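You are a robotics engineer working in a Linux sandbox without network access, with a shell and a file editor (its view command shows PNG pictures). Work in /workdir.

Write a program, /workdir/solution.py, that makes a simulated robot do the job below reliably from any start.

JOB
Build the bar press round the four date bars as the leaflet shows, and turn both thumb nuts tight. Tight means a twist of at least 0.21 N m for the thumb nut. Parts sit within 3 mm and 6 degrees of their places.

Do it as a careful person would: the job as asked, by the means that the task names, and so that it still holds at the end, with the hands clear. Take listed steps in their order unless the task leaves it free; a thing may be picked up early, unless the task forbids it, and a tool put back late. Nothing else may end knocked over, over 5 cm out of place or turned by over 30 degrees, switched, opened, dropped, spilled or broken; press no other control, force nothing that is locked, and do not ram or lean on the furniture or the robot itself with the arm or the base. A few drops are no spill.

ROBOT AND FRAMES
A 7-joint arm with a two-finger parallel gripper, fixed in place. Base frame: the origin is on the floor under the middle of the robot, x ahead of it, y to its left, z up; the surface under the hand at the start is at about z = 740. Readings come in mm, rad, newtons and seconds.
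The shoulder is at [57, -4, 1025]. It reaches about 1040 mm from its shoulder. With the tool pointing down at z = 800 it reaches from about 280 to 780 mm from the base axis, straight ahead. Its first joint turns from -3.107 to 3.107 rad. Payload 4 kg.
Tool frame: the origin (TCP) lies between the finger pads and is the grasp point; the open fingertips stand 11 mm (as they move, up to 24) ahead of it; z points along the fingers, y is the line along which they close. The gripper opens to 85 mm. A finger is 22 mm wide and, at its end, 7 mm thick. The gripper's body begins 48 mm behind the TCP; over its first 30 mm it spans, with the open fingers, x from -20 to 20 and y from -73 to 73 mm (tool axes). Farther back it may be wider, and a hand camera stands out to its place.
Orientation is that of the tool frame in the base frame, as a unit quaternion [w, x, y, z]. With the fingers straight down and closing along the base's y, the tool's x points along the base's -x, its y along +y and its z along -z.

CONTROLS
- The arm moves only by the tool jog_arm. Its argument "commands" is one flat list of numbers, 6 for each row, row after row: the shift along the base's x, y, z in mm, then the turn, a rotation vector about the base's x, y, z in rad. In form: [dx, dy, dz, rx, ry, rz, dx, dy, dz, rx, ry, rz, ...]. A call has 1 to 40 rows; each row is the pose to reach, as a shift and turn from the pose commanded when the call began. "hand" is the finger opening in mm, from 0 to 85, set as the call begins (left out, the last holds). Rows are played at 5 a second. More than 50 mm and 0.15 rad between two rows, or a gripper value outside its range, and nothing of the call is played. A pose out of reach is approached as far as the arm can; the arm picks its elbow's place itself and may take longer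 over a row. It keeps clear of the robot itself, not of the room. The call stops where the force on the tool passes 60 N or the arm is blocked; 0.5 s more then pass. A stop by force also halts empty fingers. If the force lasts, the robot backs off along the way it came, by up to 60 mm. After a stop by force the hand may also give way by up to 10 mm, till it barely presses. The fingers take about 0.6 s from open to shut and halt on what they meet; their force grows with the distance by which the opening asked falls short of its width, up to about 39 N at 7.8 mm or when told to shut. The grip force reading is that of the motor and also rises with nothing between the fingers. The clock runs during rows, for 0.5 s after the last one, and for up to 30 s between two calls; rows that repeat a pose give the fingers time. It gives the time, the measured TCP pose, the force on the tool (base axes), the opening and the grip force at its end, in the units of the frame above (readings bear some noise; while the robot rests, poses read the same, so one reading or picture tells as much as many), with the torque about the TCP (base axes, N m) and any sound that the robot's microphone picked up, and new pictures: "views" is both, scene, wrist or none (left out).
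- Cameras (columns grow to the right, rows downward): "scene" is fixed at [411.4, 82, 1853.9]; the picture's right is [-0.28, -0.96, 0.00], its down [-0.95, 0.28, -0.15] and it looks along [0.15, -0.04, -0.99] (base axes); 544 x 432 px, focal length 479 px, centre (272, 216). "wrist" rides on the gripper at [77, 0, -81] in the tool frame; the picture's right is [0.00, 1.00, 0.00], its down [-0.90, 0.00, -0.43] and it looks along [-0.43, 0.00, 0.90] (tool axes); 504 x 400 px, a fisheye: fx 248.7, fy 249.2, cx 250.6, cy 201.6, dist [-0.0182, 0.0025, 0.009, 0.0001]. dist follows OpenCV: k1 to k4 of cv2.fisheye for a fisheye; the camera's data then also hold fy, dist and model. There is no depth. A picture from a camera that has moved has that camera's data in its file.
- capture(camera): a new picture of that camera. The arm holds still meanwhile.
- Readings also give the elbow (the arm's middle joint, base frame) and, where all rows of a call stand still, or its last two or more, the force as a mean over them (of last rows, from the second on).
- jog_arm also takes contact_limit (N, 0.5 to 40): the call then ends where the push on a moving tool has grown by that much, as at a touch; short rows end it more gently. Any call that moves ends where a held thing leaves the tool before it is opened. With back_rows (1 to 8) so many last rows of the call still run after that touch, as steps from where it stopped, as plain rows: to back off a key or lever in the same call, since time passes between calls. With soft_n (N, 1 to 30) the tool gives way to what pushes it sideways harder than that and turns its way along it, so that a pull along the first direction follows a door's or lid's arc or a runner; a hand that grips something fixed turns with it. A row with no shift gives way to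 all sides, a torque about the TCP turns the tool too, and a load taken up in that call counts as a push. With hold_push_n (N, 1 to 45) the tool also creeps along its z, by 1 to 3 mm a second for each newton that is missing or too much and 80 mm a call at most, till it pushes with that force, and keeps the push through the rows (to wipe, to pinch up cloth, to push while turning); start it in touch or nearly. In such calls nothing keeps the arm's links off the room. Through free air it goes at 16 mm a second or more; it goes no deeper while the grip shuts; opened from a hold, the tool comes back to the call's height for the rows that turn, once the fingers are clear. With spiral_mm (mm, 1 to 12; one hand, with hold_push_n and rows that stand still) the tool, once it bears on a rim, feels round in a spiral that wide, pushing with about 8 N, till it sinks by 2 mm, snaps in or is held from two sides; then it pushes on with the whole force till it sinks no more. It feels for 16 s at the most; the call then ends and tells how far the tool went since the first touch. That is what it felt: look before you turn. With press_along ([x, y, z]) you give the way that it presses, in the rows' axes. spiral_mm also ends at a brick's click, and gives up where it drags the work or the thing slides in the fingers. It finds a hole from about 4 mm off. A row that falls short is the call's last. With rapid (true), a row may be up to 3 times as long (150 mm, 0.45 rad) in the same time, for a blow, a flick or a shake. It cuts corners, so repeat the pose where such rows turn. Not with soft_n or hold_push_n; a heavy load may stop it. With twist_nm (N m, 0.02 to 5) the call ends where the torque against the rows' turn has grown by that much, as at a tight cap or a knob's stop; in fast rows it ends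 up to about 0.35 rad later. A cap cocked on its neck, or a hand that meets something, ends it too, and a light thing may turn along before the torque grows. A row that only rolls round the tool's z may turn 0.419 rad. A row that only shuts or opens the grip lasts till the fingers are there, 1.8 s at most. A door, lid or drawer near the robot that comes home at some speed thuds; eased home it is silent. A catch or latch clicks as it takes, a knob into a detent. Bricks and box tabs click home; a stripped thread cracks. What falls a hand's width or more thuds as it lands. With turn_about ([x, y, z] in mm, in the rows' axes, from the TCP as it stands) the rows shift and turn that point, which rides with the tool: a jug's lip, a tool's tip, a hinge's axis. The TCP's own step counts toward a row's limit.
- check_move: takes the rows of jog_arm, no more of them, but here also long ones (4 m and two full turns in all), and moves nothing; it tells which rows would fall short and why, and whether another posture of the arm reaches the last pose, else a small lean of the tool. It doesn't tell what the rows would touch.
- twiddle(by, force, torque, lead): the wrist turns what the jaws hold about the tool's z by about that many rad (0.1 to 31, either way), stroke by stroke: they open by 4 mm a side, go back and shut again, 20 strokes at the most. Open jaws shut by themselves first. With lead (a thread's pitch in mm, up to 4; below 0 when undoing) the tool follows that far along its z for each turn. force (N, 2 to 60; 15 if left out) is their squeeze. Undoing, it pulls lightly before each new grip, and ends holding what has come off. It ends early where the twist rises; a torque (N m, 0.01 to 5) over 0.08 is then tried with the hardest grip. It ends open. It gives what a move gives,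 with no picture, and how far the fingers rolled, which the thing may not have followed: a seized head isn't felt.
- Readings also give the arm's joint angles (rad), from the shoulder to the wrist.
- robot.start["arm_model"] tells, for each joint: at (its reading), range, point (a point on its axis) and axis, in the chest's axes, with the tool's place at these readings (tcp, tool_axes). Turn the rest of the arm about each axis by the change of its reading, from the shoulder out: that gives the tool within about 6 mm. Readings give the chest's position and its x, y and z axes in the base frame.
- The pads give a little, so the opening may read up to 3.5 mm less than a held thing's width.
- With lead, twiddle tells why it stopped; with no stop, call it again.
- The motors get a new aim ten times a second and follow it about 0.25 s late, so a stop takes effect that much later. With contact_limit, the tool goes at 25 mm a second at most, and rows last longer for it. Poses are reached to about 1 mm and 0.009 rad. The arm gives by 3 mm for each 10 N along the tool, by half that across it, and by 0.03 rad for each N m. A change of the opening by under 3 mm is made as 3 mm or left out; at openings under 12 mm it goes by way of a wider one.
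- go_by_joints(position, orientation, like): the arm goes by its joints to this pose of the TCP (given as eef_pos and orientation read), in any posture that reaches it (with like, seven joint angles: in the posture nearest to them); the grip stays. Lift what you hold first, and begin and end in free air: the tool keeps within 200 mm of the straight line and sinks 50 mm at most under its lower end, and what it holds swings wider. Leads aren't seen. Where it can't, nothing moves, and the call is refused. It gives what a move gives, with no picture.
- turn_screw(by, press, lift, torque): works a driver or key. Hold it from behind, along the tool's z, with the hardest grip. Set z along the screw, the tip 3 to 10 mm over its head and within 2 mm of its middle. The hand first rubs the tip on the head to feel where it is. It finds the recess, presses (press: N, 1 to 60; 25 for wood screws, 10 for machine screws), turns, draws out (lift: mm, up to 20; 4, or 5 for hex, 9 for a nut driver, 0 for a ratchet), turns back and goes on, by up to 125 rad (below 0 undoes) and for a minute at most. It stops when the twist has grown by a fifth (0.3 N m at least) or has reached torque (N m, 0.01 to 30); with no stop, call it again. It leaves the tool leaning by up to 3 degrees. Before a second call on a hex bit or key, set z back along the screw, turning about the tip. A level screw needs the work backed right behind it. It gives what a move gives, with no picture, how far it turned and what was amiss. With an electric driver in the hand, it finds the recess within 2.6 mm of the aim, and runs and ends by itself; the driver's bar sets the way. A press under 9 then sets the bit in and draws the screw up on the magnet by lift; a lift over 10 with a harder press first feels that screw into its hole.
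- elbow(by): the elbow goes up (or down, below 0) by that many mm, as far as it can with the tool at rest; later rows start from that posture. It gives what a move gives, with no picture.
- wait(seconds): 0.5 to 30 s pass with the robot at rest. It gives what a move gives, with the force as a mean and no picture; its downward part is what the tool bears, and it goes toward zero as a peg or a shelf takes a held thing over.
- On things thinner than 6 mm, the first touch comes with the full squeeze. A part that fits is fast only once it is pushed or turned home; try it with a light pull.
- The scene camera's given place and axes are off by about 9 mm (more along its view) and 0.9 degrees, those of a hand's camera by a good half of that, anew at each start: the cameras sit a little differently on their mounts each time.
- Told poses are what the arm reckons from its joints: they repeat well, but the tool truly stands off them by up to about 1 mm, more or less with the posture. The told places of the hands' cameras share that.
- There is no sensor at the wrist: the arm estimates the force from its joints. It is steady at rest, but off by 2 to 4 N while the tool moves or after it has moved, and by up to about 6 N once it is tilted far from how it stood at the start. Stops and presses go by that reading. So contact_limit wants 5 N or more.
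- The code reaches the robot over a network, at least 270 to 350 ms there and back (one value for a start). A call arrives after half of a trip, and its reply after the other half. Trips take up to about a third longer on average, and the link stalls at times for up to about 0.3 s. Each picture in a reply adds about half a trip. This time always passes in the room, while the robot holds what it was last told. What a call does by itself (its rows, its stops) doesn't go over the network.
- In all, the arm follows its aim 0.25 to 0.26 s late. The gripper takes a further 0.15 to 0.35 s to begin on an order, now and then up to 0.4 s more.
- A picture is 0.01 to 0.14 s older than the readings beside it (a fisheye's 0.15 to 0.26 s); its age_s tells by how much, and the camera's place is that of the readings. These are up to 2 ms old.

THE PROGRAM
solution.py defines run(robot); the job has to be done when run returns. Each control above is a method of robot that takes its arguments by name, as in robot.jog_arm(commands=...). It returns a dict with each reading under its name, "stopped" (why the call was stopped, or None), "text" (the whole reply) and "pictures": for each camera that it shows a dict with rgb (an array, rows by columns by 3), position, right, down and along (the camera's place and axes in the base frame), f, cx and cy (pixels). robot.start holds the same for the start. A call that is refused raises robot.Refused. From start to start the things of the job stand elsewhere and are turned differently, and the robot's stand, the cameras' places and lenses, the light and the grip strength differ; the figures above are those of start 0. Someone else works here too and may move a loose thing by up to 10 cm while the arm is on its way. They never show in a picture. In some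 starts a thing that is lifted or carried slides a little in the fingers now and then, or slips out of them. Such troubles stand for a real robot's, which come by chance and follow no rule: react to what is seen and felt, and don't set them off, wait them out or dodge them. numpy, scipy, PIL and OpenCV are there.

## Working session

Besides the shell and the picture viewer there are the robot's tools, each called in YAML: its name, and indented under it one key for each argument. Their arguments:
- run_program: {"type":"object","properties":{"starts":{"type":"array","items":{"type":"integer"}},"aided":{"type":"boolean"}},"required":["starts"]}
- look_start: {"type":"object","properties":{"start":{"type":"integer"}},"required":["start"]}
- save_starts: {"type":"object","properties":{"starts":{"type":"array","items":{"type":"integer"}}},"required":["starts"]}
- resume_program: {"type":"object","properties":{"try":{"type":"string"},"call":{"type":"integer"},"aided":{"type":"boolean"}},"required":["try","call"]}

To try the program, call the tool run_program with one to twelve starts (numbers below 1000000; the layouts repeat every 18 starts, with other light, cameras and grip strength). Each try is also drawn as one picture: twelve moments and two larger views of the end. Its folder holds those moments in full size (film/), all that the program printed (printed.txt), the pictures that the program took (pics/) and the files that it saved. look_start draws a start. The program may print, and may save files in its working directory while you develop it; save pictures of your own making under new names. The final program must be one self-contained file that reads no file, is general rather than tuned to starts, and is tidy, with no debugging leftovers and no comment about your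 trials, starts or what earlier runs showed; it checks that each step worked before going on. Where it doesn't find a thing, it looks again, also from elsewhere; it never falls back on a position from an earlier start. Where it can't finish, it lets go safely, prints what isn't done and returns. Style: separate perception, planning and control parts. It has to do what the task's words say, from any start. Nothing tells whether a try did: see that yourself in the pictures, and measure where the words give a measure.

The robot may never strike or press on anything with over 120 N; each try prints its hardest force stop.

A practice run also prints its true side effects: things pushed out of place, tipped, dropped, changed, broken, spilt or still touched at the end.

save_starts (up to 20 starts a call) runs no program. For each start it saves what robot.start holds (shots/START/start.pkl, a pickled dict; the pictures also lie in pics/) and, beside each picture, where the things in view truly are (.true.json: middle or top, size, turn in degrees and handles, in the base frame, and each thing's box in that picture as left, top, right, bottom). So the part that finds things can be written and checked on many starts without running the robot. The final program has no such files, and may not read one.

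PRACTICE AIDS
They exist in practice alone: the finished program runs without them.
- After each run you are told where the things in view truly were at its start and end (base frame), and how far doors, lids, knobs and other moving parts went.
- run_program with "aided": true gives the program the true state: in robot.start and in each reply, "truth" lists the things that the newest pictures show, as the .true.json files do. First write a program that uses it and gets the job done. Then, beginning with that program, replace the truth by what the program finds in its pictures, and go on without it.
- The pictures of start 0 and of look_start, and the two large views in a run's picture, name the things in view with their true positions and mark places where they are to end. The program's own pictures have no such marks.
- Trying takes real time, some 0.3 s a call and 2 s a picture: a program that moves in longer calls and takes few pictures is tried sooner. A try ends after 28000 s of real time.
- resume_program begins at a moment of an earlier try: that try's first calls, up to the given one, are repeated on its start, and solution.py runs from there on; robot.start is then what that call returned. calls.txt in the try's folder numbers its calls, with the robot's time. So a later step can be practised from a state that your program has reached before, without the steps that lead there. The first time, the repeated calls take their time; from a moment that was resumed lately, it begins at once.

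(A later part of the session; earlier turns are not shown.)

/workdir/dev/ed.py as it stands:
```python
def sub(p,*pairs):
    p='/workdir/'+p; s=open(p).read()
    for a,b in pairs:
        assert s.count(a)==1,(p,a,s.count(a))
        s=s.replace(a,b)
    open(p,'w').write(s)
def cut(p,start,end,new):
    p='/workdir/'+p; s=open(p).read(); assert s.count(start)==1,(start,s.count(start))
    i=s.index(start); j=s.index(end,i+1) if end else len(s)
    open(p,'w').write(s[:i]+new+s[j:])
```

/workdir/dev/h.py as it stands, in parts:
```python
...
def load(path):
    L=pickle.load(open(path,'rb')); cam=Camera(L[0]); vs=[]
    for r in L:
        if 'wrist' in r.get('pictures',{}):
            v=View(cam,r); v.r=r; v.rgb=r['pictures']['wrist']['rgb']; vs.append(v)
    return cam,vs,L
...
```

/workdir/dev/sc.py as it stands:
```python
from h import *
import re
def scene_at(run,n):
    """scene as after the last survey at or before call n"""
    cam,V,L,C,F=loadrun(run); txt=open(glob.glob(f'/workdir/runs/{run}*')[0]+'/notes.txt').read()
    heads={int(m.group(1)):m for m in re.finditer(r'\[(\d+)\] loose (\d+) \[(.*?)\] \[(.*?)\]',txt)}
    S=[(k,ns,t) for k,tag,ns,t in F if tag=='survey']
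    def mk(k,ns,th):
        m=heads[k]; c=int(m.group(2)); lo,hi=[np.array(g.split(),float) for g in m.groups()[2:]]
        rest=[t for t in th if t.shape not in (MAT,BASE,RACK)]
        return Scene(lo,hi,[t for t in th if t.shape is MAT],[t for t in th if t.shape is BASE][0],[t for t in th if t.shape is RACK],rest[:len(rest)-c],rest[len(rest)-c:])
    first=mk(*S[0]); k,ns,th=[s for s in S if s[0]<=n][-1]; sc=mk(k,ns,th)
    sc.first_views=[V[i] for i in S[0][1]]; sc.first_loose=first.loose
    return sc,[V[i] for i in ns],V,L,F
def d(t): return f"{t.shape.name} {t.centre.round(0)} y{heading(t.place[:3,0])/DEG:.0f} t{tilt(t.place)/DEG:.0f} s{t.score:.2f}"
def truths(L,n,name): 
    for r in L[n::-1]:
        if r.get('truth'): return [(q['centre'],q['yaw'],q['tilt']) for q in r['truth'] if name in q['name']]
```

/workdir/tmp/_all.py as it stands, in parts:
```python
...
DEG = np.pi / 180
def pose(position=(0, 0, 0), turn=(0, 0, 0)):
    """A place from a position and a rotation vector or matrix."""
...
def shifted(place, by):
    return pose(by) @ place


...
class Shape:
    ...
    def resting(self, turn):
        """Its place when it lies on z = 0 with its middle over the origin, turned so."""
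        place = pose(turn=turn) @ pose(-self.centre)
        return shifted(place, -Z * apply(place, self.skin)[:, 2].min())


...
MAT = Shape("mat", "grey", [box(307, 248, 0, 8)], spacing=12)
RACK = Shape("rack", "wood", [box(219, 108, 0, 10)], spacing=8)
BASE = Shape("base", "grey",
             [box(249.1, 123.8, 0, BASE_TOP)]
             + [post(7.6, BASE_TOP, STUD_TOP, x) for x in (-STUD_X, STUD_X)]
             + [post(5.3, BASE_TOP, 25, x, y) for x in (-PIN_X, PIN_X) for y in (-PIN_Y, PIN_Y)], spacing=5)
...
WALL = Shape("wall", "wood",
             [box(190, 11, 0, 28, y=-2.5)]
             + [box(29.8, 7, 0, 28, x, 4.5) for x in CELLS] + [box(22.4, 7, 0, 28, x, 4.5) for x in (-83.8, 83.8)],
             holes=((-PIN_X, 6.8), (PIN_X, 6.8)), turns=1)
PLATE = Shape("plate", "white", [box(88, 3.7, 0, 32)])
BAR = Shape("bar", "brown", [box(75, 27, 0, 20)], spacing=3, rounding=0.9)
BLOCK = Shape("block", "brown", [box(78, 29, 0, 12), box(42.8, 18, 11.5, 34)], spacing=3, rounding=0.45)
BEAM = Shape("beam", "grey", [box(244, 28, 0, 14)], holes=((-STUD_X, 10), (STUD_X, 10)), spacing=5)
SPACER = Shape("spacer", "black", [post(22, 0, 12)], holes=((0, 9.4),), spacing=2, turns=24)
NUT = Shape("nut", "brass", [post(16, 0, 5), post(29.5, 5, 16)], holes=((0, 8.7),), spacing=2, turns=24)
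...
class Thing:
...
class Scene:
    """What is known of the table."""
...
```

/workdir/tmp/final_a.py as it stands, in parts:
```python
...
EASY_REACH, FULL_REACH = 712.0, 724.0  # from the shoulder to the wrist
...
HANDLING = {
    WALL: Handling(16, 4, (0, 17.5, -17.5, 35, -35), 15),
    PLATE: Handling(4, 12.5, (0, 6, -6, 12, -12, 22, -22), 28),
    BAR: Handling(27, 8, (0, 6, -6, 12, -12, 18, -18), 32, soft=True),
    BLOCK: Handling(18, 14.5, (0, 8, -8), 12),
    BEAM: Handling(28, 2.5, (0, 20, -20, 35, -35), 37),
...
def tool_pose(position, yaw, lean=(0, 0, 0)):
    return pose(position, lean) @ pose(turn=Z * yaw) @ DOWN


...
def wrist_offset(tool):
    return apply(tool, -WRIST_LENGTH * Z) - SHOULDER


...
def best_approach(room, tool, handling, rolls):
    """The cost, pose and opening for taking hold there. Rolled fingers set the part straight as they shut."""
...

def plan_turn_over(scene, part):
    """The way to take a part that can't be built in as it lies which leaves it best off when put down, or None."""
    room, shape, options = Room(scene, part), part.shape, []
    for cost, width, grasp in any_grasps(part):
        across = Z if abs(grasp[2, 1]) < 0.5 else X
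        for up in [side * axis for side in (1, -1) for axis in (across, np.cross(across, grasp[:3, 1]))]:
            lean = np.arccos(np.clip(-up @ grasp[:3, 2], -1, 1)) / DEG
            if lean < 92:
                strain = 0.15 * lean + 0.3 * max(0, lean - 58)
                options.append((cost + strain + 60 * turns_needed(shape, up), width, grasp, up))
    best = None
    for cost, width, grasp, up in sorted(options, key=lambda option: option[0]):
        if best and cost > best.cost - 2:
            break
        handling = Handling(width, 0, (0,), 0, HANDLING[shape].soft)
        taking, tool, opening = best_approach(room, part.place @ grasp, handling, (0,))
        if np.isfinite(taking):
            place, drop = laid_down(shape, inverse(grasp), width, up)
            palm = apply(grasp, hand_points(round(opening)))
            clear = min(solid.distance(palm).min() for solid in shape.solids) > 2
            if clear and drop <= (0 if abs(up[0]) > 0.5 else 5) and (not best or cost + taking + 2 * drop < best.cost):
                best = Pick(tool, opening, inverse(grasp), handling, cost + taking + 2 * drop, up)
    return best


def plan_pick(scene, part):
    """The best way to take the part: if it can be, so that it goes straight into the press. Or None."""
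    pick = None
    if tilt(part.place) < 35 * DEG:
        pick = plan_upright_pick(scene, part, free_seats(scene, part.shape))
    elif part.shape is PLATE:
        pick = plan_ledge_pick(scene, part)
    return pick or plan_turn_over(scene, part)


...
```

```bash
cd /workdir; sed -n 1,320p src/40_plan.py
```

```text
# ======================================================================================================
# Planning
# ======================================================================================================

DOWN = pose(turn=Y * np.pi)
SHOULDER = np.array([60.0, 0.0, 1025.0])
WRIST_LENGTH = 310.0
UPPER_ARM, FOREARM = 420.0, 314.0
EASY_REACH, FULL_REACH = 712.0, 724.0  # from the shoulder to the wrist
HEADROOM = 14.0  # between the highest thing and the travelling hand or its load
WIDEST = 80.0  # that the fingers can take
LEAFLET_SLOPE = 60 * DEG
OVERHANG = 11.0  # of a plate that is laid on the table's edge


@dataclass
class Handling:
    """How a kind of part is held and put in."""
    width: float  # between the pads
    tip: float  # the fingertips' height over its foot
    offsets: tuple  # where along it the fingers may take it
    rim: float  # the height over its seat at which it enters
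    soft: bool = False  # hard parts get the full grip


HANDLING = {
    WALL: Handling(16, 4, (0, 17.5, -17.5, 35, -35), 15),
    PLATE: Handling(4, 12.5, (0, 6, -6, 12, -12, 22, -22), 28),
    BAR: Handling(27, 8, (0, 6, -6, 12, -12, 18, -18), 32, soft=True),
    BLOCK: Handling(18, 14.5, (0, 8, -8), 12),
    BEAM: Handling(28, 2.5, (0, 20, -20, 35, -35), 37),
    SPACER: Handling(22, 2, (0,), 23),
    NUT: Handling(29, 4.7, (0,), 11),
}
FLOOR = BASE_TOP + 0.7
SEAT_HEIGHTS = {WALL: FLOOR, PLATE: FLOOR, BAR: FLOOR, BLOCK: FLOOR + 20, BEAM: FLOOR + 54, SPACER: FLOOR + 68,
                NUT: FLOOR + 80.3}


def all_seats(scene, shape):
    """The places of this kind of part in the press; plates and cells go by the walls as they stand."""
    base, height = scene.base.place, SEAT_HEIGHTS[shape]
    if shape is WALL:
        return [base @ pose((0, -PIN_Y, height)), base @ pose((0, PIN_Y, height), Z * np.pi)]
    if shape is BEAM:
        return [base @ pose(Z * height)]
    if shape in (SPACER, NUT):
        return [base @ pose((x, 0, height)) for x in (-STUD_X, STUD_X)]
    right, left = sorted((inverse(base) @ wall.place for wall in scene.built if wall.shape is WALL),
                         key=lambda wall: wall[1, 3])
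    seats = []
    for x in GROOVES if shape is PLATE else CELLS:
        one, two = apply(right, (x, 8, 28)), apply(left, (-x, 8, 28))
        seats.append(base @ pose((*(one + two)[:2] / 2, height), Z * heading(two - one)))
    return seats


def free_seats(scene, shape):
    taken = [thing.place[:2, 3] for thing in scene.built if thing.shape is shape]
    return [seat for seat in all_seats(scene, shape) if all(np.linalg.norm(seat[:2, 3] - t) > 12 for t in taken)]


def lean_and_yaw(tool):
    """Splits the tool's turn into a yaw of the tool pointing down and a lean that follows it."""
    lean = turn_between(-Z, tool[:3, 2])
    return lean, heading((pose(turn=-lean) @ tool @ DOWN)[:3, 0])


def tool_pose(position, yaw, lean=(0, 0, 0)):
    return pose(position, lean) @ pose(turn=Z * yaw) @ DOWN


def is_level(tool):
    return tilt(tool @ DOWN) > 65 * DEG


def upright(tool):
    return tool_pose(tool[:3, 3], lean_and_yaw(tool)[1])


def middle_yaw(position):
    """The yaw at which the last joint stands in the middle of its range."""
    return np.pi + heading(position - SHOULDER)


def handier_yaw(position, yaw):
    """This yaw or its opposite, whichever leaves the last joint more room."""
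    return min((yaw, yaw + np.pi), key=lambda yaw: abs(wrap(yaw - middle_yaw(position))))


def wrist_offset(tool):
    return apply(tool, -WRIST_LENGTH * Z) - SHOULDER


def within_reach(tool):
    """The pose, leaning as far as it must for the arm to reach it with ease."""
    while np.linalg.norm(wrist_offset(tool)) > EASY_REACH and tool[2, 2] < -0.5:
        axis = unit(np.cross(tool[:3, 2], wrist_offset(tool)))
        tool = nudged(tool, pose(tool[:3, 3]), np.array([0, 0, 0, *axis * 0.01]))
    return tool


def wrist_angles(tool):
    """The angles of the last three joints with the elbow straight up, in degrees."""
    wrist = wrist_offset(tool)
    reach = np.linalg.norm(wrist)
    bent = np.arccos(np.clip((reach ** 2 + FOREARM ** 2 - UPPER_ARM ** 2) / (2 * reach * FOREARM), -1, 1))
    forearm = pose(turn=Z * heading(wrist)) @ pose(turn=Y * (np.arccos(wrist[2] / reach) + bent))
    turn = (inverse(forearm) @ tool)[:3, :3]
    return np.array([heading(turn[:, 2]), np.arccos(np.clip(turn[2, 2], -1, 1)), heading(turn[2])]) / DEG


def posture_cost(tool):
    wrist = wrist_offset(tool)
    swivel, bend, turn = 0, 0, wrap(lean_and_yaw(tool)[1] - middle_yaw(tool[:3, 3])) / DEG
    turns = [turn]
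    if tilt(tool @ DOWN) > 30 * DEG:  # the last joint has to get there from where it stands with the tool upright
        swivel, bend, leaning = wrist_angles(tool)
        turns.append(turn + wrap((leaning - turn) * DEG) / DEG)
    swivel, turn = abs(swivel), np.abs(turns).max()
    if np.linalg.norm(wrist) > FULL_REACH or np.hypot(*wrist[:2]) < 240 or swivel > 105 or bend > 108 or turn > 155:
        return np.inf
    strain = 0.3 * max(0, np.linalg.norm(wrist) - EASY_REACH) + 0.1 * max(0, swivel - 60)
    return strain + 0.01 * turn + 0.1 * max(0, turn - 115)


@functools.lru_cache(maxsize=None)
def hand_points(gap):
    spacings = [10] + 2 * [4, 6, 8, 8] + [20, 30, 12]
    return np.vstack([solid.surface(spacing) for solid, spacing in zip(gripper(gap) + WRIST, spacings)])


class Room:
    """What the hand has to keep clear of."""

    def __init__(self, scene, without=None):
        self.scene = scene
        supports = scene.mats + scene.racks
        self.solids = [(solid, 2.0 if thing in supports else 5.0)
                       for thing in scene.things if thing is not without for solid in thing.solids()]
        self.middles = np.array([solid.place[:3, 3] for solid, _ in self.solids])
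        self.radii = np.array([np.linalg.norm(solid.half) for solid, _ in self.solids])

    def crowding(self, points):
        """0 if the points are well clear, more the tighter it gets, and infinite where they touch."""
        height = points[:, 2] - TABLE_Z
        leaflet = height * np.cos(LEAFLET_SLOPE) - (points[:, 0] - self.scene.high[0] + 10) * np.sin(LEAFLET_SLOPE)
        table = np.maximum(height, self.scene.low[0] - points[:, 0])
        gaps = [(table.min(), 2.0), (leaflet.min(), 8.0), (points[:, 1].min() - self.scene.right_limit, 8.0)]
        points = points[height < STUD_TOP + 15]
        if len(points):
            outside = np.maximum(0, np.maximum(points.min(0) - self.middles, self.middles - points.max(0)))
            near = np.flatnonzero(np.linalg.norm(outside, axis=1) < self.radii + 5)
            gaps += [(self.solids[k][0].distance(points).min(), self.solids[k][1]) for k in near]
        if min(gap for gap, _ in gaps) < 0.8:
            return np.inf
        return sum(0.5 * max(0, wanted - gap) ** 2 for gap, wanted in gaps)

    def cost(self, tool, gap, way=Z):
        """How hard it is for the hand to stand there with this opening, coming from that way."""
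        cost = posture_cost(tool) + 20 * sum(distance_between(tool, failed) < 10 for failed in self.scene.failed)
        for back in (0, 20) if np.isfinite(cost) else ():
            cost += self.crowding(apply(shifted(tool, back * way), hand_points(round(gap))))
        return cost


@dataclass
class Pick:
    tool: np.ndarray
    opening: float
    grip: np.ndarray  # the part's place in the tool's frame once it is held
    handling: Handling
    cost: float
    up: np.ndarray = None  # if the part is only taken to be put down again: which of its axes is to point up then


def release_opening(handling):
    return min(85, max(handling.width + 6, 13))


def best_seat(room, shape, grip, seats):
    """The cost and the place of the seat that is best reached with this grip. Soft food is let go above it."""
    handling = HANDLING[shape]
    options = [(np.inf, None, None)]
    goals = [(seat, goal) for seat in seats for goal in shape.equals(seat)]
    for seat, goal in sorted(goals, key=lambda pair: posture_cost(pair[1] @ inverse(grip)))[:8]:
        for more in (0, 2, 4) if shape is BAR else (0,):
            drop = handling.rim - handling.tip + 2.5 + more if shape is BAR else 0
            tool = shifted(goal, drop * Z) @ inverse(grip)
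            cost = room.cost(tool, release_opening(handling)) + 2 * more
            cost += posture_cost(shifted(tool, Z * (handling.rim + 5 - drop))) + 0.2 * tilt(tool @ DOWN) / DEG
            options.append((cost, goal, drop))
    return min(options, key=lambda option: option[0])


def retry_offsets(shape, seat):
    """Offsets from the seat to try in turn, first along the line on which this kind of part has the least play."""
    axes = (Y, X) if shape is PLATE else (X, Y)
    step = 1.2 if shape.colour == "brown" else 0.8
    return [np.zeros(3)] + [seat[:3, :3] @ (side * step * axis) for axis in axes for side in (1, -1)]


def grasps(shape):
    """The tool's poses in the part's frame that hold it, each with a cost, cheapest first."""
    handling = HANDLING[shape]
    pitches = (0, 8, -8, 16, -16, 24, -24) if shape.turns <= 2 else (0, 10, -10)
    yaws = np.linspace(0, 2 * np.pi, max(2, shape.turns), endpoint=False)
    options = []
    for yaw, offset, pitch, higher in itertools.product(yaws, handling.offsets, pitches, (0, 2, 4, 7)):
        tip = pose((offset, 0, handling.tip + higher), Z * yaw) @ pose(turn=Y * pitch * DEG) @ DOWN
        cost = 0.3 * abs(offset) + abs(pitch) * (3 if shape.turns > 2 else 0.25) + 1.5 * higher
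        options.append((cost, tip @ pose(-Z * finger_reach(handling.width))))
    return sorted(options, key=lambda option: option[0])


def best_approach(room, tool, handling, rolls):
    """The cost, pose and opening for taking hold there. Rolled fingers set the part straight as they shut."""
    pads = tool @ pose(Z * (finger_reach(handling.width) - 6))
    best = (np.inf, None, None)
    for roll, spare in itertools.product(rolls, (18, 12, 8)):
        rolled = nudged(tool, pads, np.array([0, 0, 0, roll * DEG, 0, 0]))
        opening = min(85, handling.width + spare + abs(roll) / 3)
        cost = 0.7 * abs(roll) + 0.04 * (18 - spare) ** 2 + 0.1 * tilt(rolled @ DOWN) / DEG
        if cost + posture_cost(rolled) < best[0]:
            way = -rolled[:3, 2]
            cost += room.cost(rolled, opening, way)
            cost += room.crowding(apply(rolled, hand_points(round(handling.width + 2))))
            best = min(best, (cost, rolled, opening), key=lambda option: option[0])
    return best


def plan_upright_pick(scene, part, seats):
    """The best way to take an upright part so that it can go into one of the seats, or None."""
    room, handling, best = Room(scene, part), HANDLING[part.shape], None
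    rolls = (0, 5, -5) if handling.soft else (0, 5, -5, 10, -10, 15, -15, 20, -20)  # more would dent it
    for cost, grasp in grasps(part.shape):
        if best and cost > best.cost - 0.5:
            break
        taking, tool, opening = best_approach(room, part.place @ grasp, handling, rolls)
        cost += taking
        if np.isfinite(cost):
            cost += best_seat(room, part.shape, inverse(grasp), seats)[0]
        if cost < (best.cost if best else np.inf):
            best = Pick(tool, opening, inverse(grasp), handling, cost)
    return best


def plan_ledge_pick(scene, plate):
    """The way to take a plate that lies over the table's near edge by its faces, with a level hand. Or None."""
    outward = plate if plate.place[0, 2] < 0 else upside_down(plate)
    overhang = scene.low[0] - apply(outward.place, 2 * PLATE.centre)[0]
    if outward.place[0, 2] > -0.98 or overhang < 7:
        return None
    room, handling = Room(scene, plate), HANDLING[PLATE]
    picks = []
    for place, short in itertools.product(PLATE.equals(outward.place), (1.5, 3.5)):
        grasp = pose(Z * (PLATE.size[2] - overhang + short + finger_reach(handling.width))) @ DOWN
        cost, tool, opening = best_approach(room, place @ grasp, handling, (0, 5, -5))
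        picks.append(Pick(tool, opening, inverse(grasp), handling, cost + short))
    return min((pick for pick in picks if pick.tool is not None), key=lambda pick: pick.cost, default=None)


def turns_needed(shape, up):
    """How often a part that lies with this axis of its own upward has yet to be taken and turned by a quarter.

    A hand can only turn a part about the line along which it closes, so long parts go by way of standing on end.
    A plate won't stay so; it goes by way of the table's edge.
    """
    axis = np.argmax(np.abs(up))
    if shape is PLATE:
        return (3, 1, 0)[axis]
    if axis == 2:
        return 2 if shape in ONE_WAY_UP and up[2] < 0 else 0
    return 2 if shape.size[0] > WIDEST and axis == 1 or shape is BLOCK and axis == 0 else 1


def pinched(shape, tip):
    """What lies between the pads with the fingertips there, in the part's frame: its area and its ends along y."""
    pads = apply(tip, np.stack(np.meshgrid(np.arange(-10.5, 11), 0, np.arange(-29.5, 0)), -1).reshape(-1, 3))
    axis, inside, ends = tip[:3, 1], False, [np.inf, -np.inf]
    for solid in shape.solids:
        middle, half = (solid.place[:3, 3] - tip[:3, 3]) @ axis, np.linalg.norm(solid.half * axis)
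        touched = solid.distance(pads + middle * axis) < 0
        if touched.any():
            inside, ends = inside | touched, [min(ends[0], middle - half), max(ends[1], middle + half)]
    return np.sum(inside), ends


def any_grasps(part):
    """The ways to pinch a part however it lies: each with a cost, the width and the tool's pose in its frame."""
    shape, up = part.shape, part.place[2, :3]
    level = unit(np.cross(up, Z) + 1e-6 * X)
    axes = [X, Y, Z] if shape.turns <= 2 else [level, Z] if abs(up[2]) < 0.98 else circle(8)[:4]
    for axis in [axis for axis in axes if abs(axis @ up) < 0.77]:
        rise = unit(up - axis * (axis @ up))
        floor = (shape.skin @ rise).min() + 1
        offsets = (0,) if shape.turns > 2 or abs(axis[0]) > 0.5 else (0, 0.2, -0.2, 0.35, -0.35)
        for pitch, offset, deep, higher in itertools.product((0, 10, -10, 20, -20, 35, -35, 45, -45, 55, -55), offsets,
                                                             (7, 3, -1), (0, 4, 9, 15)):
            along = -pose(turn=axis * pitch * DEG)[:3, :3] @ rise
            tip = shape.centre + offset * shape.size[0] * X + deep * along
            tip = tip + rise * (higher + max(0, floor + 11 * abs(np.sin(pitch * DEG)) - tip @ rise))
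            if shape.turns > 2 and abs(up[2]) < 0.7 and (tip - shape.centre) @ along < 2.5:
                continue  # taken above its middle, a round part would squirt out
            tip = pose(tip, np.column_stack([np.cross(axis, along), axis, along]))
            area, (one, other) = pinched(shape, tip)
            if area >= 5 and other - one <= WIDEST:
                cost = 40 / np.sqrt(area) + 25 * (area < 25) + 0.2 * abs(offset) * shape.size[0] + 0.3 * higher
                grasp = tip @ pose((0, (one + other) / 2, -finger_reach(other - one)))
                yield cost, other - one, grasp
                yield cost, other - one, grasp @ pose(turn=Z * np.pi)


def laid_down(shape, grip, width, up):
    """The place on z = 0 of the held part with this axis upward; it lies higher where the hand is in the way."""
    place = shape.resting(turn_between(up, Z) if up[2] > -0.5 else X * np.pi)
    drop = max(0, 1.5 - apply(place @ inverse(grip), hand_points(round(width)))[:, 2].min())
    return shifted(place, drop * Z), drop
```

```bash
cd /workdir; sed -n 376,484p src/40_plan.py; cat src/50_arm.py; cat dev/t78.py; ls tries | tail -5
```

```text
def spare_places(scene, shape, grip, width, up):
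    """The free and flat places on which the held part can be put down with this axis upward, handiest first."""
    room, rest = Room(scene), laid_down(shape, grip, width, up)[0]
    outline = apply(rest, shape.skin[::3]) * (1, 1, 0)
    outline = outline + (25 if abs(up[0]) > 0.5 else 12) * unit(outline)
    xs, ys = [np.arange(low + 50, high - 40, 20) for low, high in zip(scene.low, scene.high)]
    yaws, on_ledge = np.arange(12) * np.pi / 6, shape is PLATE and abs(up[1]) > 0.5
    opening = min(85, width + (6 if on_ledge else 18))
    if on_ledge:
        xs, ys, yaws = [scene.low[0] + PLATE.size[2] / 2 - OVERHANG], np.arange(270, ys[-1], 5), yaws[3::6]
    options = []
    for x, y, yaw in itertools.product(xs, ys, yaws):
        place = pose((x, y, 0), Z * yaw)
        points = apply(place, outline)
        edge = min((points[:, :2] - scene.low).min(), (scene.high - points[:, :2]).min())
        cost = posture_cost(shifted(place, Z * TABLE_Z) @ rest @ inverse(grip))
        cost += 0.03 * abs((y if on_ledge else np.linalg.norm((x, y) - SHOULDER[:2])) - 450) + 0.1 * max(0, 70 - edge)
        if (edge > 10 or on_ledge) and np.isfinite(cost):
            options.append((cost, place, points))
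    for _, place, points in sorted(options, key=lambda option: option[0]):
        ground = scene.ground(points, scene.mats + scene.racks + [scene.base])
        flat = np.ptp(ground) < 1 and ground[0] < TABLE_Z + MAT.size[2] + 1
        if flat and room.crowding(points + Z * (ground[0] + 9)) < 1:
            place = shifted(place, Z * ground[0]) @ rest
            tool = place @ inverse(grip)
            above = raised(tool, load=apply(grip, shape.skin))
            if room.cost(tool, opening, -tool[:3, 2]) + posture_cost(above) < 15:
                yield place


def spare_place(scene, shape, grip, width, up):
    """A place to put the held part down, if possible one from which it can be taken a step further. Or None."""
    places = list(itertools.islice(spare_places(scene, shape, grip, width, up), 0, 60, 5))
    for place in places:
        pick = plan_pick(scene, right_way_up(Thing(shape, place)))
        if pick and (pick.up is None or turns_needed(shape, pick.up) < turns_needed(shape, up)):
            return place
    return places[0] if places else None


def raised(tool, skyline=TABLE_Z + STUD_TOP, load=np.zeros((0, 3))):
    """The pose, as high as it must be for the hand and these points of its load to pass over the skyline."""
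    lowest = apply(tool, np.vstack([load, hand_points(40)]))[:, 2].min()
    return shifted(tool, Z * max(0, skyline + HEADROOM - lowest))


def camera_at(camera, position, yaw, pitch=0.0):
    """The tool's pose that puts the camera there; the pitch swings its view from the fingers outward."""
    tool = tool_pose((0, 0, 0), yaw) @ pose(turn=Y * pitch)
    for _ in range(3):
        tool = within_reach(shifted(tool, position - apply(tool, camera.mount[:3, 3])))
    return tool


def left_of(limit, tool):
    """The pose, shifted as far as it must be for the hand and the wrist to stay to the left of this y."""
    return shifted(tool, Y * max(0, limit + 20 - apply(tool, hand_points(85))[:, 1].min()))


def survey_poses(camera, again, limit):
    """Views that together show the table; they differ each time that it is looked over again."""
    shift = np.array([35 * np.sin(2.1 * again), 35 * np.sin(1.3 * again), TABLE_Z + 320 - 30 * (again % 2)])
    spots = [(490, 120), (490, 380), (690, 360), (720, 120), (720, -120), (690, -340), (490, -340), (490, -120)]
    return [left_of(limit, camera_at(camera, (x, y, 0) + shift, np.pi)) for x, y in spots]


def calibration_poses(camera, base):
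    """Views of the base from all round, with the tool leaning this way and that."""
    top = apply(base.place, Z * BASE_TOP)
    poses = []
    for yaw, pitch, height in ((-130, 22, 230), (-70, -8, 215), (-40, 28, 200), (0, 5, 260), (40, 28, 200),
                               (70, -8, 215), (130, 22, 230)):
        yaw = middle_yaw(top) + yaw * DEG
        sight = (tool_pose((0, 0, 0), yaw) @ pose(turn=Y * (pitch + 14) * DEG) @ camera.mount)[:3, 2]
        tool = camera_at(camera, top + sight * height / sight[2], yaw, pitch * DEG)
        poses.append(within_reach(raised(tool)))
    return poses


def study_poses(scene, part):
    """Two views of a loose part, one from either side."""
    along = part.place[:3, 0] if abs(part.place[2, 0]) < 0.7 else part.place[:3, 2]
    yaw = heading(along) if part.shape.turns <= 2 else middle_yaw(part.centre)
    over = raised(tool_pose(part.centre, handier_yaw(part.centre, yaw)), scene.skyline)
    room, chosen = Room(scene), []
    for side in (-1, 1):
        poses = [left_of(scene.right_limit, raised(within_reach(over @ pose((-15, side * by, 0))), scene.skyline))
                 for by in (60, 30, 0, -25)]
        clear = [tool for tool in poses if room.crowding(apply(tool, hand_points(60))) < 5]
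        chosen.append((clear or poses[2:])[0])
    return chosen


def pair_of_poses(tool):
    """This pose and one that looks at the same spot from more straight above."""
    return tool, within_reach(shifted(tool, -60 * unit(tool[:3, 0] * (1, 1, 0))))


def pull_needed(scene):
    """The shift of the base that brings its far stud within the reach of a hand that points straight down."""
    studs = [tool_pose(seat[:3, 3] + Z * (HANDLING[NUT].rim + 35), 0) for seat in all_seats(scene, NUT)]
    far = max((wrist_offset(tool) for tool in studs), key=np.linalg.norm)
    if np.linalg.norm(far) < FULL_REACH - 2:
        return np.zeros(3)
    return -unit(far * (1, 1, 0)) * min(40, np.linalg.norm(far) - EASY_REACH)


# ======================================================================================================
# Control: the arm
# ======================================================================================================

HOME = tool_pose((450, 0, 1080), np.pi)
HOME_JOINTS = [0.0, 0.2, 0.0, 1.5, 0.0, 1.45, 0.0]


class Trouble(Exception):
    """A step didn't work; the table has to be looked over before it is tried again."""


class Arm:
    def __init__(self, robot):
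        self.robot = robot
        self.camera = Camera(robot.start)
        self.load = np.zeros((0, 3))  # points of what the hand holds, in the tool's frame
        self.skyline = TABLE_Z + STUD_TOP  # the top of the highest thing on the table
        self.read(robot.start)

    def read(self, reply):
        self.reply = reply
        self.tool = tool_place(reply)
        self.gap, self.squeeze = reply["finger_gap"], reply["finger_force"]
        expected = middle_yaw(self.tool[:3, 3]) + reply["joint angles"][6]
        self.yaw = expected + wrap(lean_and_yaw(self.tool)[1] - expected)
        return reply

    def call(self, control, **arguments):
        try:
            return self.read(control(**arguments))
        except self.robot.Refused as refusal:
            raise Trouble(f"the robot refused: {refusal}") from refusal

    def jog(self, rows, **options):
        return self.call(self.robot.jog_arm, commands=[float(value) for row in rows for value in row], **options)

    def twiddle(self, **options):
        return self.call(self.robot.twiddle, **options)

    def unfold(self):
        """Changes to the posture that the planning goes by if a joint is bent over backward or near its end."""
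        joints = self.reply["joint angles"]
        if min(joints[1], joints[5]) < 0 or joints[3] > 2.48 or max(np.abs(joints[::2])) > 2.98:
            self.move(shifted(self.tool, Z * max(0, self.above(self.tool)[2, 3] + 60 - self.tool[2, 3])), 25)
            position, turn = HOME[:3, 3].tolist(), np.roll(Rotation.from_matrix(HOME[:3, :3]).as_quat(), 1).tolist()
            self.call(self.robot.go_by_joints, position=position, orientation=turn, like=HOME_JOINTS)

    def rows_to(self, target, step, high):
        """Rows along a straight line; the yaw goes the way round that the last joint allows."""
        lean, yaw = lean_and_yaw(target)
        middle = middle_yaw(target[:3, 3])
        yaw = self.yaw + wrap(yaw - self.yaw) if abs(wrap(yaw - self.yaw)) < 0.3 else middle + wrap(yaw - middle)
        start = np.array([*self.tool[:3, 3], *lean_and_yaw(self.tool)[0], self.yaw])
        way = np.array([*target[:3, 3], *lean, yaw]) - start
        whole = abs(way[6]) < 2.4
        way = way if whole else way * 2 / abs(way[6])
        turn = np.linalg.norm(way[3:6]) + abs(way[6])
        count = int(np.clip(np.ceil(max(np.linalg.norm(way[:3]) / step, turn / 0.13)), 1, 37))
        rows = []
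        for point in start + np.linspace(0, 1, count + 1)[1:, None] * way:
            tool = tool_pose(point[:3], point[6], point[3:6])
            tool = raised(tool, self.skyline, self.load) if high else tool
            rows.append([*(tool[:3, 3] - start[:3]), *rotation_vector(tool @ inverse(self.tool))])
        return rows, whole

    def move(self, target, step=36, look=False, high=False, **options):
        """Goes there in a straight line, or else high over everything. Tells whether it got there without a stop."""
        while True:
            rows, whole = self.rows_to(target, step, high)
            views = "wrist" if look and whole else "none"
            if self.jog(rows + rows[-1:] * (2 if look else 1), views=views, **options)["stopped"]:
                return False
            if whole:
                return True

    def feel(self, target, step, limit=6, **options):
        """Goes there by steps of this length, but stops at a touch. Tells whether it touched nothing."""
        return self.move(target, step, contact_limit=limit, **options)

    def pull_fails(self):
        """Lifts the hand a little. Tells whether what it holds stays down; the pull is then eased off again."""
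        height = self.tool[2, 3]
        self.move(shifted(self.tool, 20 * Z), 5)
        stays = self.tool[2, 3] < height + 13.5 and self.reply["force"][2] < -4
        if stays:
            self.feel(shifted(self.tool, -20 * Z), 2, 10)
        return stays

    def above(self, tool):
        """The pose over this one in which the hand and its load pass over everything."""
        high = raised(tool, self.skyline, self.load)
        if np.linalg.norm(wrist_offset(high)) > FULL_REACH:
            high = raised(within_reach(high), self.skyline, self.load)
        return high

    def rise(self, **options):
        for _ in range(3):
            above = self.above(self.tool)
            if above[2, 3] < self.tool[2, 3] + 3 or self.move(above, 25, **options):
                return

    def travel(self, target, **options):
        """Goes over everything to the place above the target. A level hand is set upright for the way."""
        self.rise()
        above = self.above(target)
        far = distance_between(self.tool, above) > 100
        stops = [within_reach(self.above(upright(tool))) for tool in (self.tool, above) if far and is_level(tool)]
        for stop in stops + [above]:
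            if not self.move(stop, high=True, **(options if stop is above else {})):
                raise Trouble(f"the arm was stopped on its way: {self.reply['stopped']}")
        if distance_between(self.tool, above) > 15:
            raise Trouble("the arm didn't get there")

    def set_hand(self, opening):
        self.jog([[0] * 6] * 4, hand=float(opening))

    def shut_gently(self, width):
        """Shuts the fingers on something soft of this width, a little further each time, till they just press on it."""
        for short in (-1.9, -1.3, -0.7, -0.1, 0.5, 1.1, 1.1, 1.1, *np.arange(1.4, 4.5, 0.5)):
            self.set_hand(width - short)
            if self.squeeze > (0.7 if short > 1 else 1.3):
                return
            self.set_hand(width - short + 4)  # the fingers make no small steps

    def view(self):
        """The picture of the last move, or else a new one."""
        if "wrist" not in self.reply["pictures"] or self.reply["stopped"]:
            self.jog([[0] * 6] * 2, views="wrist")
        return View(self.camera, self.reply)

    def look_from(self, target, **options):
        self.travel(target, look=True, **options)
        return self.view()


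from sc import *
import _all, inspect
sc,vs,V,L,F=scene_at('030_start158',87); del vs,V,L,F
sc.loose=[t for t in sc.loose if t.shape is not WALL]; pickle.dump([(sc.low,sc.high)]+[[(t.shape.name,t.place) for t in g] for g in (sc.mats,[sc.base],sc.racks,sc.built,sc.loose)],open('/tmp/sc158.pkl','wb'))
src=inspect.getsource(plan_turn_over).replace('def plan_turn_over(scene, part)','def pto(scene, part, rolls)').replace('handling, (0,))','handling, rolls)')
exec(src,vars(_all))
for x,y in ((777,419),(800,419),(777,470)):
    w=Thing(WALL,shifted(WALL.resting((pose(turn=Z*92*DEG)@pose(turn=X*np.pi/2))[:3,:3]),(x,y,740))); sc.loose.append(w)
    for rolls in ((0,),(5,-5,10,-10,15,-15,20,-20)):
        t=time.time(); p=_all.pto(sc,w,rolls)
        if p is None: print(x,y,rolls,None,'%.1fs'%(time.time()-t))
        else:
            g=inverse(p.grip); print(x,y,rolls,'cost %.0f'%p.cost,'up',p.up,'open',p.opening,'tip',apply(g,Z*finger_reach(28)),'tool z',p.tool[:3,2],'roll %.0f'%(np.arcsin(p.tool[2,1])/DEG),'%.1fs'%(time.time()-t))
    sc.loose.remove(w)ls: cannot access 'tries': No such file or directory
```

```bash
cd /workdir/dev && cat > e_roll.py <<'EOF'
from ed import *
sub('src/40_plan.py',
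 ("def plan_turn_over(scene, part):", "def plan_turn_over(scene, part, rolls):"),
 ("best_approach(room, part.place @ grasp, handling, (0,))\n        if np.isfinite(taking):", "best_approach(room, part.place @ grasp, handling, rolls)\n        if np.isfinite(taking):"),
 ("    return pick or plan_turn_over(scene, part)\n",
  "    pick = pick or plan_turn_over(scene, part, (0,))\n"
  "    if pick is None and not HANDLING[part.shape].soft and is_far(part):\n"
  "        pick = plan_turn_over(scene, part, ROLLS[1:])\n"
  "    return pick\n"),
 ("    rolls = (0, 5, -5) if handling.soft else (0, 5, -5, 10, -10, 15, -15, 20, -20)  # more would dent it\n",
  "    rolls = ROLLS[:3] if handling.soft else ROLLS  # more would dent it\n"),
 ("OVERHANG = 11.0  # of a plate that is laid on the table's edge\n",
  "OVERHANG = 11.0  # of a plate that is laid on the table's edge\n"
  "ROLLS = (0, 5, -5, 10, -10, 15, -15, 20, -20)  # degrees by which the fingers may stand askew to a part's faces\n"),
 ("def plan_pick(scene, part):",
  "def is_far(part):\n"
  "    \"\"\"Whether only a leaning hand reaches the part.\"\"\"\n"
  "    return np.linalg.norm(wrist_offset(tool_pose(part.centre, 0))) > EASY_REACH\n\n\n"
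  "def plan_pick(scene, part):"),
)
EOF
PYTHONPATH=. python3 e_roll.py; cd ..; cat mk.sh; ./mk.sh final; diff tmp/final_a.py solution.py; awk 'length>120' solution.py; cat dev/sc.py | head -40; ls; ls -d */031* 2>/dev/null | head -20
```

```text
#!/bin/bash
cd /workdir; cat src/[0-8]*.py > solution.py; [ "$1" = final ] || sed '/^#DROPS/r dev/drops.txt' dev/dbg.py >> solution.py; python3 -c "import solution"; wc -l solution.py
2143 solution.py
1056a1057
> ROLLS = (0, 5, -5, 10, -10, 15, -15, 20, -20)  # degrees by which the fingers may stand askew to a part's faces
1278c1279
<     rolls = (0, 5, -5) if handling.soft else (0, 5, -5, 10, -10, 15, -15, 20, -20)  # more would dent it
---
>     rolls = ROLLS[:3] if handling.soft else ROLLS  # more would dent it
1364c1365
< def plan_turn_over(scene, part):
---
> def plan_turn_over(scene, part, rolls):
1379c1380
<         taking, tool, opening = best_approach(room, part.place @ grasp, handling, (0,))
---
>         taking, tool, opening = best_approach(room, part.place @ grasp, handling, rolls)
1388a1390,1394
> def is_far(part):
>     """Whether only a leaning hand reaches the part."""
>     return np.linalg.norm(wrist_offset(tool_pose(part.centre, 0))) > EASY_REACH
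> 
> 
1396c1402,1405
<     return pick or plan_turn_over(scene, part)
---
>     pick = pick or plan_turn_over(scene, part, (0,))
>     if pick is None and not HANDLING[part.shape].soft and is_far(part):
>         pick = plan_turn_over(scene, part, ROLLS[1:])
>     return pick
from h import *
import re
def scene_at(run,n):
    """scene as after the last survey at or before call n"""
    cam,V,L,C,F=loadrun(run); txt=open(glob.glob(f'/workdir/runs/{run}*')[0]+'/notes.txt').read()
    heads={int(m.group(1)):m for m in re.finditer(r'\[(\d+)\] loose (\d+) \[(.*?)\] \[(.*?)\]',txt)}
    S=[(k,ns,t) for k,tag,ns,t in F if tag=='survey']
    def mk(k,ns,th):
        m=heads[k]; c=int(m.group(2)); lo,hi=[np.array(g.split(),float) for g in m.groups()[2:]]
        rest=[t for t in th if t.shape not in (MAT,BASE,RACK)]
        return Scene(lo,hi,[t for t in th if t.shape is MAT],[t for t in th if t.shape is BASE][0],[t for t in th if t.shape is RACK],rest[:len(rest)-c],rest[len(rest)-c:])
    first=mk(*S[0]); k,ns,th=[s for s in S if s[0]<=n][-1]; sc=mk(k,ns,th)
    sc.first_views=[V[i] for i in S[0][1]]; sc.first_loose=first.loose
    return sc,[V[i] for i in ns],V,L,F
def d(t): return f"{t.shape.name} {t.centre.round(0)} y{heading(t.place[:3,0])/DEG:.0f} t{tilt(t.place)/DEG:.0f} s{t.score:.2f}"
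def truths(L,n,name): 
    for r in L[n::-1]:
        if r.get('truth'): return [(q['centre'],q['yaw'],q['tilt']) for q in r['truth'] if name in q['name']]
dev
mk.sh
mont.py
nn.sh
pics
pr.sh
runs
shots
solution.py
src
start0
tmp
runs/031_start166
runs/031_start167
runs/031_start168
runs/031_start169
runs/031_start170
runs/031_start171
runs/031_start172
runs/031_start173
runs/031_start174
runs/031_start175
runs/031_start176
runs/031_start177
```

```bash
cd /workdir/dev && cat > t79.py <<'EOF'
from sc import *
import _all
low_high,*groups=pickle.load(open('/tmp/sc158.pkl','rb'))
by={s.name:s for s in (MAT,BASE,RACK,WALL,PLATE,BAR,BLOCK,BEAM,SPACER,NUT)}
g=[[Thing(by[n],p) for n,p in grp] for grp in groups]
sc=Scene(*low_high,g[0],g[1][0],g[2],g[3],g[4])
for x,y in ((777,419),(800,419),(777,470),(740,440)):
    w=Thing(WALL,shifted(WALL.resting((pose(turn=Z*92*DEG)@pose(turn=X*np.pi/2))[:3,:3]),(x,y,740))); sc.loose.append(w)
    t=time.time(); p=plan_pick(sc,w)
    print(x,y,is_far(w),None if p is None else (round(p.cost),p.up,p.opening,p.tool[:3,2].round(2)),'%.1fs'%(time.time()-t))
    sc.loose.remove(w)
EOF
timeout 100 python3 t79.py; cd ..; for d in runs/031*; do echo $d $(stat -c %y $d/calls.txt | cut -c12-19) $(ls -tr $d/pics | head -1 | xargs -I{} stat -c %y $d/pics/{} | cut -c12-19) $(wc -l < $d/calls.txt); done; nproc
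```

```text
777 419 True (86, array([-1., -0., -0.]), np.float64(47.666666666666664), array([ 0.06,  0.82, -0.57])) 5.9s
800 419 True (118, array([-1., -0., -0.]), np.float64(42.666666666666664), array([ 0.33,  0.33, -0.88])) 8.0s
777 470 True (95, array([-1., -0., -0.]), np.float64(47.666666666666664), array([ 0.06,  0.82, -0.57])) 6.7s
740 440 True (81, array([-1., -0., -0.]), np.float64(46.0), array([-0.03,  0.82, -0.57])) 0.9s
runs/031_start166 00:00:00 00:00:00 500
runs/031_start167 00:00:00 00:00:00 544
runs/031_start168 00:00:00 00:00:00 464
runs/031_start169 00:00:00 00:00:00 562
runs/031_start170 00:00:00 00:00:00 478
runs/031_start171 00:00:00 00:00:00 511
runs/031_start172 00:00:00 00:00:00 407
runs/031_start173 00:00:00 00:00:00 499
runs/031_start174 00:00:00 00:00:00 535
runs/031_start175 00:00:00 00:00:00 463
runs/031_start176 00:00:00 00:00:00 225
runs/031_start177 00:00:00 00:00:00 492
2
```

```bash
cd /workdir; cp solution.py tmp/final_b.py; sed -n 278,306p runs/031_start172/calls.txt | cut -c1-220; cat runs/031_start172/printed.txt | head -20; grep -n "^BAR\|^WALL" -A2 src/20_models.py
```

```text
278 805.4 s jog_arm
279 808.4 s jog_arm
280 811.0 s jog_arm
281 813.8 s jog_arm
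282 816.7 s jog_arm
283 819.5 s jog_arm
284 822.1 s jog_arm
285 824.9 s jog_arm
286 832.1 s jog_arm
287 834.0 s jog_arm
288 861.6 s jog_arm
289 864.6 s jog_arm
290 867.2 s jog_arm
291 870.0 s jog_arm
292 872.9 s jog_arm
293 875.7 s jog_arm
294 878.3 s jog_arm
295 881.1 s jog_arm
296 888.5 s jog_arm
297 890.2 s jog_arm
298 915.0 s jog_arm
299 918.0 s jog_arm
300 920.7 s jog_arm
301 923.5 s jog_arm
302 926.3 s jog_arm
303 929.1 s jog_arm
304 931.7 s jog_arm
305 934.5 s jog_arm
306 941.9 s jog_arm
the bar has left the hand; looking again
no bar is to be seen; looking again
no bar is to be seen; looking again
no bar is to be seen; looking again
no bar is to be seen; looking again
no bar is to be seen; looking again
no bar is to be seen; looking again
no bar is to be seen; looking again
no bar is to be seen; looking again
no bar is to be seen; looking again
no bar is to be seen; looking again
no bar is to be seen; looking again
no bar is to be seen; looking again
no bar is to be seen; looking again
no bar is to be seen; looking again
no bar is to be seen; looking again
Not finished: too many attempts have failed. The nuts aren't known to be tight. Not built in: bar, block, block, block, block, beam, spacer, spacer, nut, nut.
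108:WALL = Shape("wall", "wood",
109-             [box(190, 11, 0, 28, y=-2.5)]
110-             + [box(29.8, 7, 0, 28, x, 4.5) for x in CELLS] + [box(22.4, 7, 0, 28, x, 4.5) for x in (-83.8, 83.8)],
--
113:BAR = Shape("bar", "brown", [box(75, 27, 0, 20)], spacing=3, rounding=0.9)
114-BLOCK = Shape("block", "brown", [box(78, 29, 0, 12), box(42.8, 18, 11.5, 34)], spacing=3, rounding=0.45)
115-BEAM = Shape("beam", "grey", [box(244, 28, 0, 14)], holes=((-STUD_X, 10), (STUD_X, 10)), spacing=5)
```

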